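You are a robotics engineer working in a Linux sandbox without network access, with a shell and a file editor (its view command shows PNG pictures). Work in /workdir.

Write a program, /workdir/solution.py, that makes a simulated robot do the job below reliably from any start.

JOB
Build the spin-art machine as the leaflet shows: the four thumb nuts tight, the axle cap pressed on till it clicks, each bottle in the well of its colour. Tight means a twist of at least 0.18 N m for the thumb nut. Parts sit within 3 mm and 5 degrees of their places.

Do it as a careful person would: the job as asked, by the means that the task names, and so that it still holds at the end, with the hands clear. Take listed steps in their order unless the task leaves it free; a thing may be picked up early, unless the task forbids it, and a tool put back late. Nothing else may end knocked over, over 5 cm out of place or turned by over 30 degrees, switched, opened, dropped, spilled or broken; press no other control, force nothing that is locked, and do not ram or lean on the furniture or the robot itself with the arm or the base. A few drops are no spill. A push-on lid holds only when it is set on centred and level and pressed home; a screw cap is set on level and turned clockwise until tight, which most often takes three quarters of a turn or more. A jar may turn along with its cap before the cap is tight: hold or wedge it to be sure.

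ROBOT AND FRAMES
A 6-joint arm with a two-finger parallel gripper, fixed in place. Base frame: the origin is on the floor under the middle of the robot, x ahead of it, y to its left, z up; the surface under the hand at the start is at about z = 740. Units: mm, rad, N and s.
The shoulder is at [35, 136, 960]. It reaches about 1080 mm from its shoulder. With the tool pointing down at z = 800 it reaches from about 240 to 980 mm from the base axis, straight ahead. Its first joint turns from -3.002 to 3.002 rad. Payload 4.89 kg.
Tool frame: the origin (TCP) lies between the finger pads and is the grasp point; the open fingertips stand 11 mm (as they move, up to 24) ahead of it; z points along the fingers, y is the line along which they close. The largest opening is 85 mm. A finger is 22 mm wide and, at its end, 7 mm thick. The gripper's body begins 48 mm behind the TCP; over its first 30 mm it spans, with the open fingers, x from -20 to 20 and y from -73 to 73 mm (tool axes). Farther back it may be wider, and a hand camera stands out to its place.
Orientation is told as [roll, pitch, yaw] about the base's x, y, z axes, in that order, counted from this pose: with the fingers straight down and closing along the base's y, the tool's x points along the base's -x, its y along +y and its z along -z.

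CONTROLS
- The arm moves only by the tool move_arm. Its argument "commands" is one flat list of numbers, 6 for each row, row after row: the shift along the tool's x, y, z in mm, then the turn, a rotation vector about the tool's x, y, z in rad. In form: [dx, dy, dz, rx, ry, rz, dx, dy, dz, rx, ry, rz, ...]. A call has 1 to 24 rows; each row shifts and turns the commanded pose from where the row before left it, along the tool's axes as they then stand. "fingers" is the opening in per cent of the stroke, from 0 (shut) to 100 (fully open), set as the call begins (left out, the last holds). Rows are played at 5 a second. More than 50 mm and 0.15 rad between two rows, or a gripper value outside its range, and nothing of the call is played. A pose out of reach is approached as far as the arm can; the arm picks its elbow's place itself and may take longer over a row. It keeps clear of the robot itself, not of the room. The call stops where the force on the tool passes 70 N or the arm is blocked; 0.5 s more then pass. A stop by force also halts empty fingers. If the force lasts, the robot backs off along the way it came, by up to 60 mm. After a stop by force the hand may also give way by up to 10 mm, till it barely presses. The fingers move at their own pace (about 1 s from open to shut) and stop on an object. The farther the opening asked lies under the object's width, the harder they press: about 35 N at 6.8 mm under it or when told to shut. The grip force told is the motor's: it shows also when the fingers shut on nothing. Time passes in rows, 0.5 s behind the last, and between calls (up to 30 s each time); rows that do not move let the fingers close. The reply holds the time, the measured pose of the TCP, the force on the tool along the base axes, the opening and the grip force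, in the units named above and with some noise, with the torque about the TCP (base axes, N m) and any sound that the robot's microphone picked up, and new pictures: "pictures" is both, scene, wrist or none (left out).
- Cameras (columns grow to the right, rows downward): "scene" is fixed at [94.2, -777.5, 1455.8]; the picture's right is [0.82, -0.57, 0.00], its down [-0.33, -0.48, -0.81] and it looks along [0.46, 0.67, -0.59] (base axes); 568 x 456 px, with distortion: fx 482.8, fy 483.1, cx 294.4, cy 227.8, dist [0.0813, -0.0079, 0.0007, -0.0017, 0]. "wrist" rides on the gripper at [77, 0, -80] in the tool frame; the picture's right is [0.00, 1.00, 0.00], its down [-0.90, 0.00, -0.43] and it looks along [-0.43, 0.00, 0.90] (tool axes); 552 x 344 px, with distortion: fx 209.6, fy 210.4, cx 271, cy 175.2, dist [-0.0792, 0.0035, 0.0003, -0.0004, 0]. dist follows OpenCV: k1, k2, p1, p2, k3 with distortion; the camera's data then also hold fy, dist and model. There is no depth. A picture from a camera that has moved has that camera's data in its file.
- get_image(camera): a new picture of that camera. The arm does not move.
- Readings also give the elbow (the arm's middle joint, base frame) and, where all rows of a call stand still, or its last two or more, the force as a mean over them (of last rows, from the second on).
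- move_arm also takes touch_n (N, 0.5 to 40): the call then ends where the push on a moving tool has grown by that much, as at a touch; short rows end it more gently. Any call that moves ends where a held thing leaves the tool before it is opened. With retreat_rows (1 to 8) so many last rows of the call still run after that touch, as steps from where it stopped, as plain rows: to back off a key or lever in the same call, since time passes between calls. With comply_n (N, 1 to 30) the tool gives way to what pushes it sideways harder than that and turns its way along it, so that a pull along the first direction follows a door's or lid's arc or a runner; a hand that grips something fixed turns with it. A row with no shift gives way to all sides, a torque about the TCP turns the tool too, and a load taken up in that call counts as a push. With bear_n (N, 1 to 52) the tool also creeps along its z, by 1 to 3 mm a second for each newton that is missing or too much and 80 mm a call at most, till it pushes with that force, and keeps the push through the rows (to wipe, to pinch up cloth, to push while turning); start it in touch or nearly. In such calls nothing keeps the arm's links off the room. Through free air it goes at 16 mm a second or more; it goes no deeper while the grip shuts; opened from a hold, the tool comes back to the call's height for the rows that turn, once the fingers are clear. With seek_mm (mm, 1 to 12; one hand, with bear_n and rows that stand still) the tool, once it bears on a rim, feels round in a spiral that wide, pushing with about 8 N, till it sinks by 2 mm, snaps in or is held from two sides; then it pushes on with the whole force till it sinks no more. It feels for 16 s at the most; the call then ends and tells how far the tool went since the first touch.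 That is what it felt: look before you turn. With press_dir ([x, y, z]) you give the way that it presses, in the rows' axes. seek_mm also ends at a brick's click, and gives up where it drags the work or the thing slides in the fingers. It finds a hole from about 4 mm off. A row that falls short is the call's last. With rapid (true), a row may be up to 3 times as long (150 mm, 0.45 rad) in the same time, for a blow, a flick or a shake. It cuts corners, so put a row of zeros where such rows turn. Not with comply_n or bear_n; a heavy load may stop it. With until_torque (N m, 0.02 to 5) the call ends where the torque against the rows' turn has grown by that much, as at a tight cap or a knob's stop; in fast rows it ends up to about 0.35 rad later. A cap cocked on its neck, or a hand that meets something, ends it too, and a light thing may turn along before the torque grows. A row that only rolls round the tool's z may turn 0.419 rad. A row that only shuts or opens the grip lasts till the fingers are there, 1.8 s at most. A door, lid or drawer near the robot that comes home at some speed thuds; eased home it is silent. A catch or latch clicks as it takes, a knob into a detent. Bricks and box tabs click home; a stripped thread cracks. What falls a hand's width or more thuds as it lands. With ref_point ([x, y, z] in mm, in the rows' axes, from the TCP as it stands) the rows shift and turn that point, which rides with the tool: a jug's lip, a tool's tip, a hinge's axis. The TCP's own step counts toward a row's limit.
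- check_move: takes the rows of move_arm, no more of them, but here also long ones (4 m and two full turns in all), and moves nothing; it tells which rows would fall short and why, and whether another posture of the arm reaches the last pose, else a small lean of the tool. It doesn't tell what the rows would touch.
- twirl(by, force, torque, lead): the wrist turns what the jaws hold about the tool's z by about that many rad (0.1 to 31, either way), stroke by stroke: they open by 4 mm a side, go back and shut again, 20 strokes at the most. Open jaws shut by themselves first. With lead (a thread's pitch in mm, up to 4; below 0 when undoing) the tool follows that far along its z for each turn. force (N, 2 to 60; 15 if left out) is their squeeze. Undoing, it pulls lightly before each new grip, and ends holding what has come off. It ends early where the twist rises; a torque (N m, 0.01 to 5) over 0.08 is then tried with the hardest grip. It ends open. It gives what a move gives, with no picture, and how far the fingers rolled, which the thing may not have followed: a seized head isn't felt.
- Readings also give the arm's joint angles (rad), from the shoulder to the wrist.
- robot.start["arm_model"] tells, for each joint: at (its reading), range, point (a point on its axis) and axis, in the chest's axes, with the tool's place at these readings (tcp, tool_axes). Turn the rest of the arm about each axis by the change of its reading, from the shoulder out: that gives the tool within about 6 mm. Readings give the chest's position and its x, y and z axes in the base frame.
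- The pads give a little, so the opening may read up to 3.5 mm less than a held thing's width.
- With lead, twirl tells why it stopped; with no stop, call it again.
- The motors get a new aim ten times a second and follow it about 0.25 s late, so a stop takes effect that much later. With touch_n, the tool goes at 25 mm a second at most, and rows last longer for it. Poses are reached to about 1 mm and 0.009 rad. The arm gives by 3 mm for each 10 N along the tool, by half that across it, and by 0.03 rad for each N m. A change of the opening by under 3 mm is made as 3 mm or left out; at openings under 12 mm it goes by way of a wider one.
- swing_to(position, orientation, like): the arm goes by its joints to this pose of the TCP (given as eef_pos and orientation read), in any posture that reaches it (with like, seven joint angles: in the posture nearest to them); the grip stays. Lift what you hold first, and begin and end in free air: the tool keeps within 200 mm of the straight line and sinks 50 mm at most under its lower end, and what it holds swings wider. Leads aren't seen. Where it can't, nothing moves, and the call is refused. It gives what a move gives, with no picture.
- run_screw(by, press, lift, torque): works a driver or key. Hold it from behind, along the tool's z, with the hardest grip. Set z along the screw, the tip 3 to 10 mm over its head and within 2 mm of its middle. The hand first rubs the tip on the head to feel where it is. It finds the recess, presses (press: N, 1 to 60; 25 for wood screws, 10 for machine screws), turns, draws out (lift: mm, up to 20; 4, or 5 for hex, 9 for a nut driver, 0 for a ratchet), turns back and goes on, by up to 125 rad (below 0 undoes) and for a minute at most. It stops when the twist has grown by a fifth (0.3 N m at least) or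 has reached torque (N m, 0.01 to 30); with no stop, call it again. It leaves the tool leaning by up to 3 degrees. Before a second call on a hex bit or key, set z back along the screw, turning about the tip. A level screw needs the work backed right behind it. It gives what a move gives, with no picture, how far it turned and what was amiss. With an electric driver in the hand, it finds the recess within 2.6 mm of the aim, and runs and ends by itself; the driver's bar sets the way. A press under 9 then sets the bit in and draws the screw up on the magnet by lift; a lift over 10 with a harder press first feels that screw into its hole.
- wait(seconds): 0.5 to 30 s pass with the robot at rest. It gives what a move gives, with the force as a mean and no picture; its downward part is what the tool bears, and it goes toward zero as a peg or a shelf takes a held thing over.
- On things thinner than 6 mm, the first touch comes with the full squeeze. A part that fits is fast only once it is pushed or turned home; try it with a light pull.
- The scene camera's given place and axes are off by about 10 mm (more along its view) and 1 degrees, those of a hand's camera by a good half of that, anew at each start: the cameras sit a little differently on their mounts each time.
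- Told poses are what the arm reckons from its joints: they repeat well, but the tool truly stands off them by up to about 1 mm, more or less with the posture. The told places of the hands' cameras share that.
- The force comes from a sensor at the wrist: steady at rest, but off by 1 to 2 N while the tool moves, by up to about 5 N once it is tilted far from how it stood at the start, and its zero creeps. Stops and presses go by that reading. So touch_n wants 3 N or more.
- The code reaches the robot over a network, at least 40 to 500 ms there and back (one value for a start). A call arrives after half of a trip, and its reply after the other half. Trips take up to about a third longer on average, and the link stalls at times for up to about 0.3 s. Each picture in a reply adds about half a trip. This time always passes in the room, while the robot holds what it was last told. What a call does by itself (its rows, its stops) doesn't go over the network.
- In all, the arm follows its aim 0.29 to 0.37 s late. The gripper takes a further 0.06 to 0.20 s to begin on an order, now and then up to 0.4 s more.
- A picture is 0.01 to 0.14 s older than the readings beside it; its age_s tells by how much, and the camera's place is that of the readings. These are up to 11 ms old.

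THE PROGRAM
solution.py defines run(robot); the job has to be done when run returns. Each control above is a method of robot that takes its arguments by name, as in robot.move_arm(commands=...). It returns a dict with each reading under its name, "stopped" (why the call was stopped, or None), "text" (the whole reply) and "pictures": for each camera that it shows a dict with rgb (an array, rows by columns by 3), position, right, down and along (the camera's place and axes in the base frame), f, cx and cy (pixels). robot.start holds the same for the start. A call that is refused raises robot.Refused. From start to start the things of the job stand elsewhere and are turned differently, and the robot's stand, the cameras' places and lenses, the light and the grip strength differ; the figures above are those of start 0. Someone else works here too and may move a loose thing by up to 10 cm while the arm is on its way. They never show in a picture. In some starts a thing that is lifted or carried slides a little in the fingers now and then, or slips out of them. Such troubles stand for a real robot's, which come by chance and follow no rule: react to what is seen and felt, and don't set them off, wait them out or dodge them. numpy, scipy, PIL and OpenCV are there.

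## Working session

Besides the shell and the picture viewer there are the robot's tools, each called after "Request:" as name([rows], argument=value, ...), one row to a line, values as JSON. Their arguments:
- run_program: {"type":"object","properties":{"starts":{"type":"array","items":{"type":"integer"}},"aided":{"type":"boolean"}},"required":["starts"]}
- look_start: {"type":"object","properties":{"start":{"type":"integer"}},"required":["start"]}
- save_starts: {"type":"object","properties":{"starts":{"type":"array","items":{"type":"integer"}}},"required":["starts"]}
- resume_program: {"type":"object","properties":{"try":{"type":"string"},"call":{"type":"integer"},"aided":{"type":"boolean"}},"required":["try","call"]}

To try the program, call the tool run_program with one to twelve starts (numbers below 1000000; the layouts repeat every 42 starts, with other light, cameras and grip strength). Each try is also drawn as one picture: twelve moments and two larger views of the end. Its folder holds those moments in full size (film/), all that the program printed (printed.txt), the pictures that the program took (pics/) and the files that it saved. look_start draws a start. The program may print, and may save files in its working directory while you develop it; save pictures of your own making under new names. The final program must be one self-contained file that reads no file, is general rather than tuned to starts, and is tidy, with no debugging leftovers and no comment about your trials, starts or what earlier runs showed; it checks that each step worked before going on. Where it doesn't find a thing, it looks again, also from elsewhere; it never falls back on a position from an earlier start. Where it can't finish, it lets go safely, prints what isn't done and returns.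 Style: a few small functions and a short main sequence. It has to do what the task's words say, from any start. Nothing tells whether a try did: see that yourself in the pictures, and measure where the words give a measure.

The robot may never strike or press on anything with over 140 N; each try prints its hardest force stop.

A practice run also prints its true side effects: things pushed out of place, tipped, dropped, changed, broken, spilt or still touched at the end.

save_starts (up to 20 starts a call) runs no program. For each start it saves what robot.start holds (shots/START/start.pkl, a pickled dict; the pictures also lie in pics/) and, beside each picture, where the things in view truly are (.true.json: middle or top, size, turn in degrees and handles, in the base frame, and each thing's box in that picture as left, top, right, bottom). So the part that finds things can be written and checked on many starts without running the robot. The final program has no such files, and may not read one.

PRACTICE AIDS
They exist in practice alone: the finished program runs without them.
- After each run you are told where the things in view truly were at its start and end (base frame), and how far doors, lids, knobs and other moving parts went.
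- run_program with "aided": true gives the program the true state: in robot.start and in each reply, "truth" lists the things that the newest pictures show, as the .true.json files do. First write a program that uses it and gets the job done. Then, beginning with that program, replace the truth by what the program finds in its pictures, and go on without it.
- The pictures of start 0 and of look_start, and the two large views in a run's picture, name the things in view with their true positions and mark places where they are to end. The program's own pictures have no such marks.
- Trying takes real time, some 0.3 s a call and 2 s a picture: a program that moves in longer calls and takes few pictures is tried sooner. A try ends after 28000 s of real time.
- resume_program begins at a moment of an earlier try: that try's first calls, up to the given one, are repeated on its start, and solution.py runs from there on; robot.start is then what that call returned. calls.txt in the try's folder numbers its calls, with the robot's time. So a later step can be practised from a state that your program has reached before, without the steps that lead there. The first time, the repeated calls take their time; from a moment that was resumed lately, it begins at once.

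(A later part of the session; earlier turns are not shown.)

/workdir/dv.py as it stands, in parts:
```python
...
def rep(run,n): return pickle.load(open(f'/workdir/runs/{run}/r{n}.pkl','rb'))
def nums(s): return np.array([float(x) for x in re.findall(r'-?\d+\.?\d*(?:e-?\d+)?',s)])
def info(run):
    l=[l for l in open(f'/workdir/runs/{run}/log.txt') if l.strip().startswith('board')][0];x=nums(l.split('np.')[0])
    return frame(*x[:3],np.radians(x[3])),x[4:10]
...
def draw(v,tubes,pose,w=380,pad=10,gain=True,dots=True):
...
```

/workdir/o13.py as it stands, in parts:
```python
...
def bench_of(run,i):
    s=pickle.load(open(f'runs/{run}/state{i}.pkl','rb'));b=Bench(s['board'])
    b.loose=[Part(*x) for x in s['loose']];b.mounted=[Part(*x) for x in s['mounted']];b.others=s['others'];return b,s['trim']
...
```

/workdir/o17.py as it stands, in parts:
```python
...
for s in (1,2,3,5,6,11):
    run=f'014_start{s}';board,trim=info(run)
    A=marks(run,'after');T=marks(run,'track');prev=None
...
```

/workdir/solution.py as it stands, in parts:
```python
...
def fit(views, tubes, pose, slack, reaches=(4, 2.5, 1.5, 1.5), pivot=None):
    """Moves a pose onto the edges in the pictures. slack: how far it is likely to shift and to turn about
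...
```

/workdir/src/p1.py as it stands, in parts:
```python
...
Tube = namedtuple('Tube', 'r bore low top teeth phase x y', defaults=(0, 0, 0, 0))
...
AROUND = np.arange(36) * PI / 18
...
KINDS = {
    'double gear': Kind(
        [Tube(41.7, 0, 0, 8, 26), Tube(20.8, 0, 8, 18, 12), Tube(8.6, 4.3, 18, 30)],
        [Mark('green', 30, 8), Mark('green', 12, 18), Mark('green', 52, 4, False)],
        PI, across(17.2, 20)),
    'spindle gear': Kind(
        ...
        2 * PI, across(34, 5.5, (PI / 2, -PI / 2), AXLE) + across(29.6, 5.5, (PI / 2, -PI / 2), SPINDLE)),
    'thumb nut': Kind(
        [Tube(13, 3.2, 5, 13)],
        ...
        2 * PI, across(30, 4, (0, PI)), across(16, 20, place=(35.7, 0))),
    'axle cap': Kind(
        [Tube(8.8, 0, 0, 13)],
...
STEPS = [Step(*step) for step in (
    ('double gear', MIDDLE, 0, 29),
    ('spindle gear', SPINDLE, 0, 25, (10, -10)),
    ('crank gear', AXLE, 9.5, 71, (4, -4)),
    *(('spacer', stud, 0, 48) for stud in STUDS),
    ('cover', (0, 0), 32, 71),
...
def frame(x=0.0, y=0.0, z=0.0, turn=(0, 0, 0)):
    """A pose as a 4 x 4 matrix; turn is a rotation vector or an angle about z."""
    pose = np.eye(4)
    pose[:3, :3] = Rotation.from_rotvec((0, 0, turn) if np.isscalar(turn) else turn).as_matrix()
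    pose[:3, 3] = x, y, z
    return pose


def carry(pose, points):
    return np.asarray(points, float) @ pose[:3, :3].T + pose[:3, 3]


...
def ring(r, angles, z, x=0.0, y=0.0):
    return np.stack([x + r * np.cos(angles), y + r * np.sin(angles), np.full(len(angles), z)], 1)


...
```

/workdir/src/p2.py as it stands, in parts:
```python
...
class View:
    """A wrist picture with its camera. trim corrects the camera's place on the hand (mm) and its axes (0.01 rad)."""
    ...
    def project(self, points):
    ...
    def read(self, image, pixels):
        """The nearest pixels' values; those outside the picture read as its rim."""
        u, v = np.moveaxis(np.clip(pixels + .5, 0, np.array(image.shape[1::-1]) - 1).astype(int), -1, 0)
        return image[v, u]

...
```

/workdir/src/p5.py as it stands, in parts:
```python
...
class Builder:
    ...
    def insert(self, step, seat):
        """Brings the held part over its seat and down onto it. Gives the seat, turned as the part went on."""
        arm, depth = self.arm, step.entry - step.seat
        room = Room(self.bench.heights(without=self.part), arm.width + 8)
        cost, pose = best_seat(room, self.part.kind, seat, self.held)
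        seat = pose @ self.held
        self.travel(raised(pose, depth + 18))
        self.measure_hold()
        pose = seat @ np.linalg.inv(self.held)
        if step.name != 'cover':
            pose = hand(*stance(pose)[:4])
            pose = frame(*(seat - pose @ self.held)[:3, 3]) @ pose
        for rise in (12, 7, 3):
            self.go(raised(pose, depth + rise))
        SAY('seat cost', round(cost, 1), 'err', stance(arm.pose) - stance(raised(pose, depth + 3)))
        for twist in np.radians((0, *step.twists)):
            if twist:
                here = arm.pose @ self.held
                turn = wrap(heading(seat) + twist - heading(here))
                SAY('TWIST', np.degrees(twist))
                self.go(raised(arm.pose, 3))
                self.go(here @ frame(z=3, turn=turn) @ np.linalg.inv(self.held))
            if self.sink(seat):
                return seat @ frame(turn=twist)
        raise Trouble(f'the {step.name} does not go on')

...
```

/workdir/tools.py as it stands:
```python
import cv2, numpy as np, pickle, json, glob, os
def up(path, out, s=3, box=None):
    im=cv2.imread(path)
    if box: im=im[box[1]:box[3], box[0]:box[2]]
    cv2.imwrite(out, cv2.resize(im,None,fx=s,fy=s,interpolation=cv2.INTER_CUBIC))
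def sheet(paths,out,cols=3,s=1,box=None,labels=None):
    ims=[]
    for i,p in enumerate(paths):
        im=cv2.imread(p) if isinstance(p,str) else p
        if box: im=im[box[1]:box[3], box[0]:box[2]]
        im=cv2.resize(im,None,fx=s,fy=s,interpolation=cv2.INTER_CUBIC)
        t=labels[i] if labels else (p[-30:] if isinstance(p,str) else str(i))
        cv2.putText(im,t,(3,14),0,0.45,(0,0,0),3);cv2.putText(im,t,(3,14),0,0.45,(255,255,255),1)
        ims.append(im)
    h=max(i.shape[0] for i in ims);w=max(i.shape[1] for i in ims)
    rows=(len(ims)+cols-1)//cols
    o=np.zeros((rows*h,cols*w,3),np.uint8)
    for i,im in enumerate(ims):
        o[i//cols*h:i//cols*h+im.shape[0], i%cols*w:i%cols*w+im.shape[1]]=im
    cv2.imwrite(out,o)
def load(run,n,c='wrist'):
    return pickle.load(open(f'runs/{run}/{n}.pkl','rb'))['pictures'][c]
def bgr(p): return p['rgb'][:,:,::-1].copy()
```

View /workdir/v/a.png

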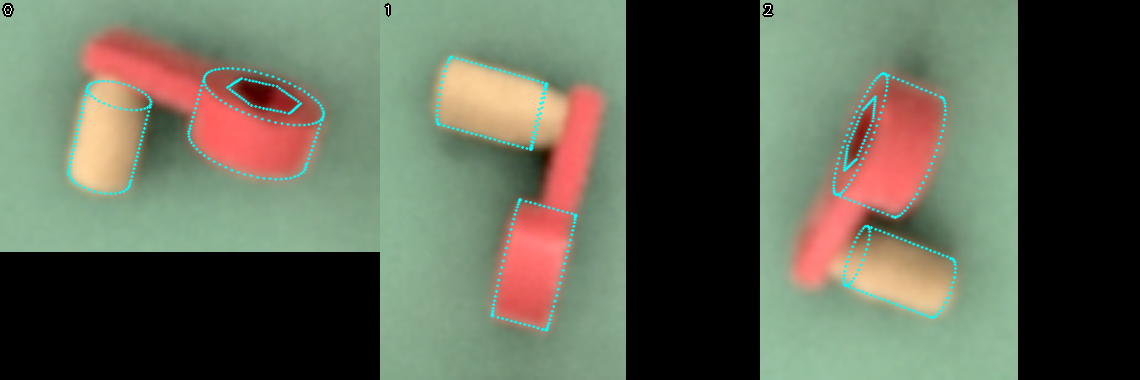

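```bash
cd /workdir && cat > o19.py <<'E'
from dv import *
ims=[];labs=[]
for s in (1,2,3,5,6,11):
    run=f'014_start{s}';board,trim=info(run)
    L=open(f'runs/{run}/log.txt').read().split('STATE ')[1:]
    for i,blk in enumerate(L):
        step=STEPS[i]
        if step.name not in('spacer','thumb nut','axle cap') or 'RESULT' not in blk: continue
        st=pickle.load(open(f'runs/{run}/state{i}.pkl','rb'));seat=st['board']@frame(*step.place)
        lines=blk.split('\n');j=[k for k,l in enumerate(lines) if 'in hand' in l][0];n=int(lines[j-1][1:].split()[0])
        v=View(rep(run,n),trim)
        tubes={'spacer':[Tube(3,0,0,47)],'thumb nut':[Tube(3,0,36,47)],'axle cap':[Tube(4,0,60,70),Tube(15,8.1,47,61.5,-6)]}[step.name]
        held=nums(lines[j])[:3];k=KINDS[step.name];pose=frame(*carry(v.tool,held))
        for t in k.tubes:
            P=carry(pose,np.vstack([ring(t.r+1,AROUND,z) for z in(t.low-1,t.top)]));cv2.fillConvexPoly(v.free,cv2.convexHull(np.int32(v.project(P).round())),0)
        p,sh=fit([v],tubes,seat,(2,2,0,0,0,0),(3,2,1.5))
        res=nums([l for l in lines if 'RESULT' in l][0].split('gap')[1]);err=nums([l for l in lines if 'seat cost' in l][0].split('err')[1])[:2]
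        d=(p-seat)[:2,3];R=v.tool[:2,:2]
        print(s,step.name,'gap',res[0],'seen-pred',d,'tool axes',d@R,'part-seen',res[1:3]-d,round(float(np.hypot(*(res[1:3]-d))),1),'part-pred',round(float(np.hypot(*res[1:3])),1),round(sh,2))
        if len(ims)<16 and i%3==0: ims.append(draw(v,tubes,p,190,14));labs.append(f'{s} {res[0]}')
sheet(ims,'v/a.png',8,1,labels=labs)
E
python o19.py
```

```text
1 spacer gap 0.1 seen-pred [0.08 0.28] tool axes [-0.13  0.26] part-seen [0.72 0.26] 0.8 part-pred 1.0 0.47
1 spacer gap -0.1 seen-pred [1.01 0.32] tool axes [-1.01  0.32] part-seen [-0.41  0.25] 0.5 part-pred 0.8 0.71
1 spacer gap 1.1 seen-pred [ 1.69 -0.97] tool axes [-1.24  1.5 ] part-seen [-1.79  1.42] 2.3 part-pred 0.5 0.45
1 spacer gap 0.2 seen-pred [0.3 1. ] tool axes [-1.04 -0.12] part-seen [ 0.06 -0.37] 0.4 part-pred 0.7 0.97
1 thumb nut gap 0.6 seen-pred [ 1.61 -1.23] tool axes [-1.98  0.44] part-seen [-0.88  1.01] 1.3 part-pred 0.8 0.3
1 thumb nut gap 0.5 seen-pred [0.31 0.42] tool axes [-0.48  0.21] part-seen [-0.21 -0.53] 0.6 part-pred 0.1 0.94
1 thumb nut gap -0.4 seen-pred [-0.59 -0.99] tool axes [ 0.22 -1.13] part-seen [0.2 1. ] 1.0 part-pred 0.4 0.62
1 thumb nut gap -2.0 seen-pred [ 0.81 -0.04] tool axes [-0.81 -0.04] part-seen [-0.67  0.61] 0.9 part-pred 0.6 0.78
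1 axle cap gap 5.7 seen-pred [0.47 0.18] tool axes [0.18 0.47] part-seen [-0.18 -0.78] 0.8 part-pred 0.7 0.41
2 spacer gap -0.7 seen-pred [0.78 0.86] tool axes [-0.98 -0.62] part-seen [-1.06 -0.27] 1.1 part-pred 0.7 0.39
2 spacer gap 48.2 seen-pred [ 0.58 -0.78] tool axes [-0.67  0.7 ] part-seen [-0.39  1.31] 1.4 part-pred 0.6 0.51
2 spacer gap -0.8 seen-pred [0.09 0.66] tool axes [-0.66  0.03] part-seen [0.16 0.12] 0.2 part-pred 0.8 0.51
2 spacer gap 34.1 seen-pred [0.77 0.03] tool axes [-0.77  0.03] part-seen [-0.69  0.68] 1.0 part-pred 0.7 0.61
2 thumb nut gap 0.1 seen-pred [ 0.58 -0.82] tool axes [-0.82 -0.57] part-seen [-0.8   0.44] 0.9 part-pred 0.4 0.92
2 thumb nut gap 0.4 seen-pred [1.1  0.12] tool axes [-1.11 -0.08] part-seen [-0.65 -0.28] 0.7 part-pred 0.5 0.64
2 thumb nut gap 0.2 seen-pred [0.66 0.22] tool axes [-0.67  0.22] part-seen [-0.92 -0.06] 0.9 part-pred 0.3 0.94
2 thumb nut gap 0.4 seen-pred [-0.05  0.25] tool axes [0.01 0.25] part-seen [-0.67 -0.16] 0.7 part-pred 0.7 0.78
2 axle cap gap -0.7 seen-pred [ 0.7 -0.5] tool axes [-0.62  0.59] part-seen [-0.42  0.46] 0.6 part-pred 0.3 0.52
3 spacer gap 0.7 seen-pred [0.16 0.08] tool axes [0.02 0.18] part-seen [-0.14  0.13] 0.2 part-pred 0.2 0.56
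3 spacer gap -0.1 seen-pred [0.87 0.31] tool axes [-0.87  0.29] part-seen [-0.66 -0.13] 0.7 part-pred 0.3 0.74
3 spacer gap 34.4 seen-pred [0.31 0.83] tool axes [-0.87 -0.18] part-seen [-0.46 -0.07] 0.5 part-pred 0.8 0.36
3 spacer gap -0.6 seen-pred [0.1  0.86] tool axes [-0.83 -0.26] part-seen [-0.11  0.14] 0.2 part-pred 1.0 0.6
3 thumb nut gap 0.8 seen-pred [ 0.93 -1.42] tool axes [-1.68 -0.22] part-seen [-0.9  0.9] 1.3 part-pred 0.5 0.9
3 thumb nut gap -0.2 seen-pred [0.61 0.3 ] tool axes [-0.68  0.07] part-seen [-0.52  0.1 ] 0.5 part-pred 0.4 0.83
3 thumb nut gap -0.5 seen-pred [ 1.1  -0.42] tool axes [-1.15 -0.23] part-seen [-1.1   0.47] 1.2 part-pred 0.1 0.91
3 thumb nut gap -0.2 seen-pred [0.05 0.87] tool axes [-0.48  0.73] part-seen [-0.12 -0.53] 0.5 part-pred 0.3 0.74
5 spacer gap 0.3 seen-pred [ 0.71 -1.19] tool axes [-1.29  0.5 ] part-seen [-0.17  0.36] 0.4 part-pred 1.0 0.71
5 spacer gap 48.2 seen-pred [-0.95  0.35] tool axes [-0.88  0.5 ] part-seen [ 0.23 -0.4 ] 0.5 part-pred 0.7 0.36
5 spacer gap 0.4 seen-pred [ 1.08 -1.04] tool axes [-1.22  0.87] part-seen [-1.18  0.47] 1.3 part-pred 0.6 0.46
5 spacer gap 47.3 seen-pred [-1.69 -0.45] tool axes [-1.59  0.73] part-seen [1.18 0.97] 1.5 part-pred 0.7 0.67
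5 thumb nut gap 0.8 seen-pred [ 1.08 -0.28] tool axes [-1.08 -0.29] part-seen [-1.3   0.28] 1.3 part-pred 0.2 0.97
5 thumb nut gap 0.6 seen-pred [0.07 1.  ] tool axes [-0.81  0.6 ] part-seen [-0.06 -0.62] 0.6 part-pred 0.4 0.67
5 thumb nut gap 0.5 seen-pred [ 1.08 -1.19] tool axes [-1.42 -0.76] part-seen [-0.7  1. ] 1.2 part-pred 0.4 0.83
5 thumb nut gap 1.2 seen-pred [0.78 0.09] tool axes [-0.76 -0.19] part-seen [-0.85  0.08] 0.9 part-pred 0.2 1.0
5 axle cap gap 6.2 seen-pred [ 1.42 -0.27] tool axes [-0.95  1.09] part-seen [-0.35 -0.2 ] 0.4 part-pred 1.2 0.34
6 spacer gap 0.7 seen-pred [0.46 0.1 ] tool axes [-0.47  0.02] part-seen [-0.16 -0.12] 0.2 part-pred 0.3 0.75
6 spacer gap 0.2 seen-pred [0.61 0.75] tool axes [-0.97  0.01] part-seen [-0.76 -0.64] 1.0 part-pred 0.2 0.75
6 spacer gap 0.2 seen-pred [ 1.93 -0.66] tool axes [-2.01 -0.32] part-seen [-1.12  0.61] 1.3 part-pred 0.8 0.7
6 spacer gap -0.6 seen-pred [ 0.95 -0.7 ] tool axes [-1.06 -0.52] part-seen [-0.11  1.37] 1.4 part-pred 1.1 0.75
6 thumb nut gap 0.9 seen-pred [ 0.98 -1.51] tool axes [-1.23 -1.31] part-seen [-1.19  1.42] 1.9 part-pred 0.2 0.76
6 thumb nut gap 2.8 seen-pred [-0.35 -1.13] tool axes [ 0.54 -1.06] part-seen [0.73 0.69] 1.0 part-pred 0.6 0.73
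6 thumb nut gap 3.3 seen-pred [ 0.33 -1.69] tool axes [-0.89 -1.47] part-seen [0.29 1.28] 1.3 part-pred 0.7 0.89
6 thumb nut gap -0.6 seen-pred [ 0.22 -0.38] tool axes [-0.   -0.44] part-seen [-0.62  0.49] 0.8 part-pred 0.4 1.0
6 axle cap gap 7.2 seen-pred [0.14 0.49] tool axes [0.51 0.06] part-seen [-0.28 -1.02] 1.1 part-pred 0.5 0.36
11 spacer gap 46.1 seen-pred [0.77 0.09] tool axes [-0.23 -0.74] part-seen [-0.62 -0.14] 0.6 part-pred 0.2 0.6
11 spacer gap 35.6 seen-pred [-0.08  1.15] tool axes [-1.05  0.47] part-seen [ 0.27 -0.35] 0.4 part-pred 0.8 0.41
11 spacer gap 0.9 seen-pred [ 1.03 -0.53] tool axes [-0.85  0.79] part-seen [-0.66  0.11] 0.7 part-pred 0.6 0.37
11 spacer gap 48.7 seen-pred [-0.3  -0.72] tool axes [-0.78 -0.04] part-seen [0.76 0.72] 1.0 part-pred 0.5 0.89
11 thumb nut gap 1.0 seen-pred [ 0.96 -0.58] tool axes [-1.04 -0.4 ] part-seen [-0.75  0.36] 0.8 part-pred 0.3 0.76
11 thumb nut gap 0.7 seen-pred [ 0.99 -0.07] tool axes [-0.96 -0.25] part-seen [-1.14  0.48] 1.2 part-pred 0.4 0.74
11 thumb nut gap 0.1 seen-pred [ 0.65 -0.71] tool axes [-0.85 -0.45] part-seen [-0.76  0.66] 1.0 part-pred 0.1 1.0
11 thumb nut gap 0.4 seen-pred [0.24 0.36] tool axes [-0.35  0.26] part-seen [-0.58 -0.08] 0.6 part-pred 0.4 1.0
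11 axle cap gap -0.7 seen-pred [ 0.49 -0.27] tool axes [ 0.18 -0.53] part-seen [-0.33  0.72] 0.8 part-pred 0.5 0.41
```

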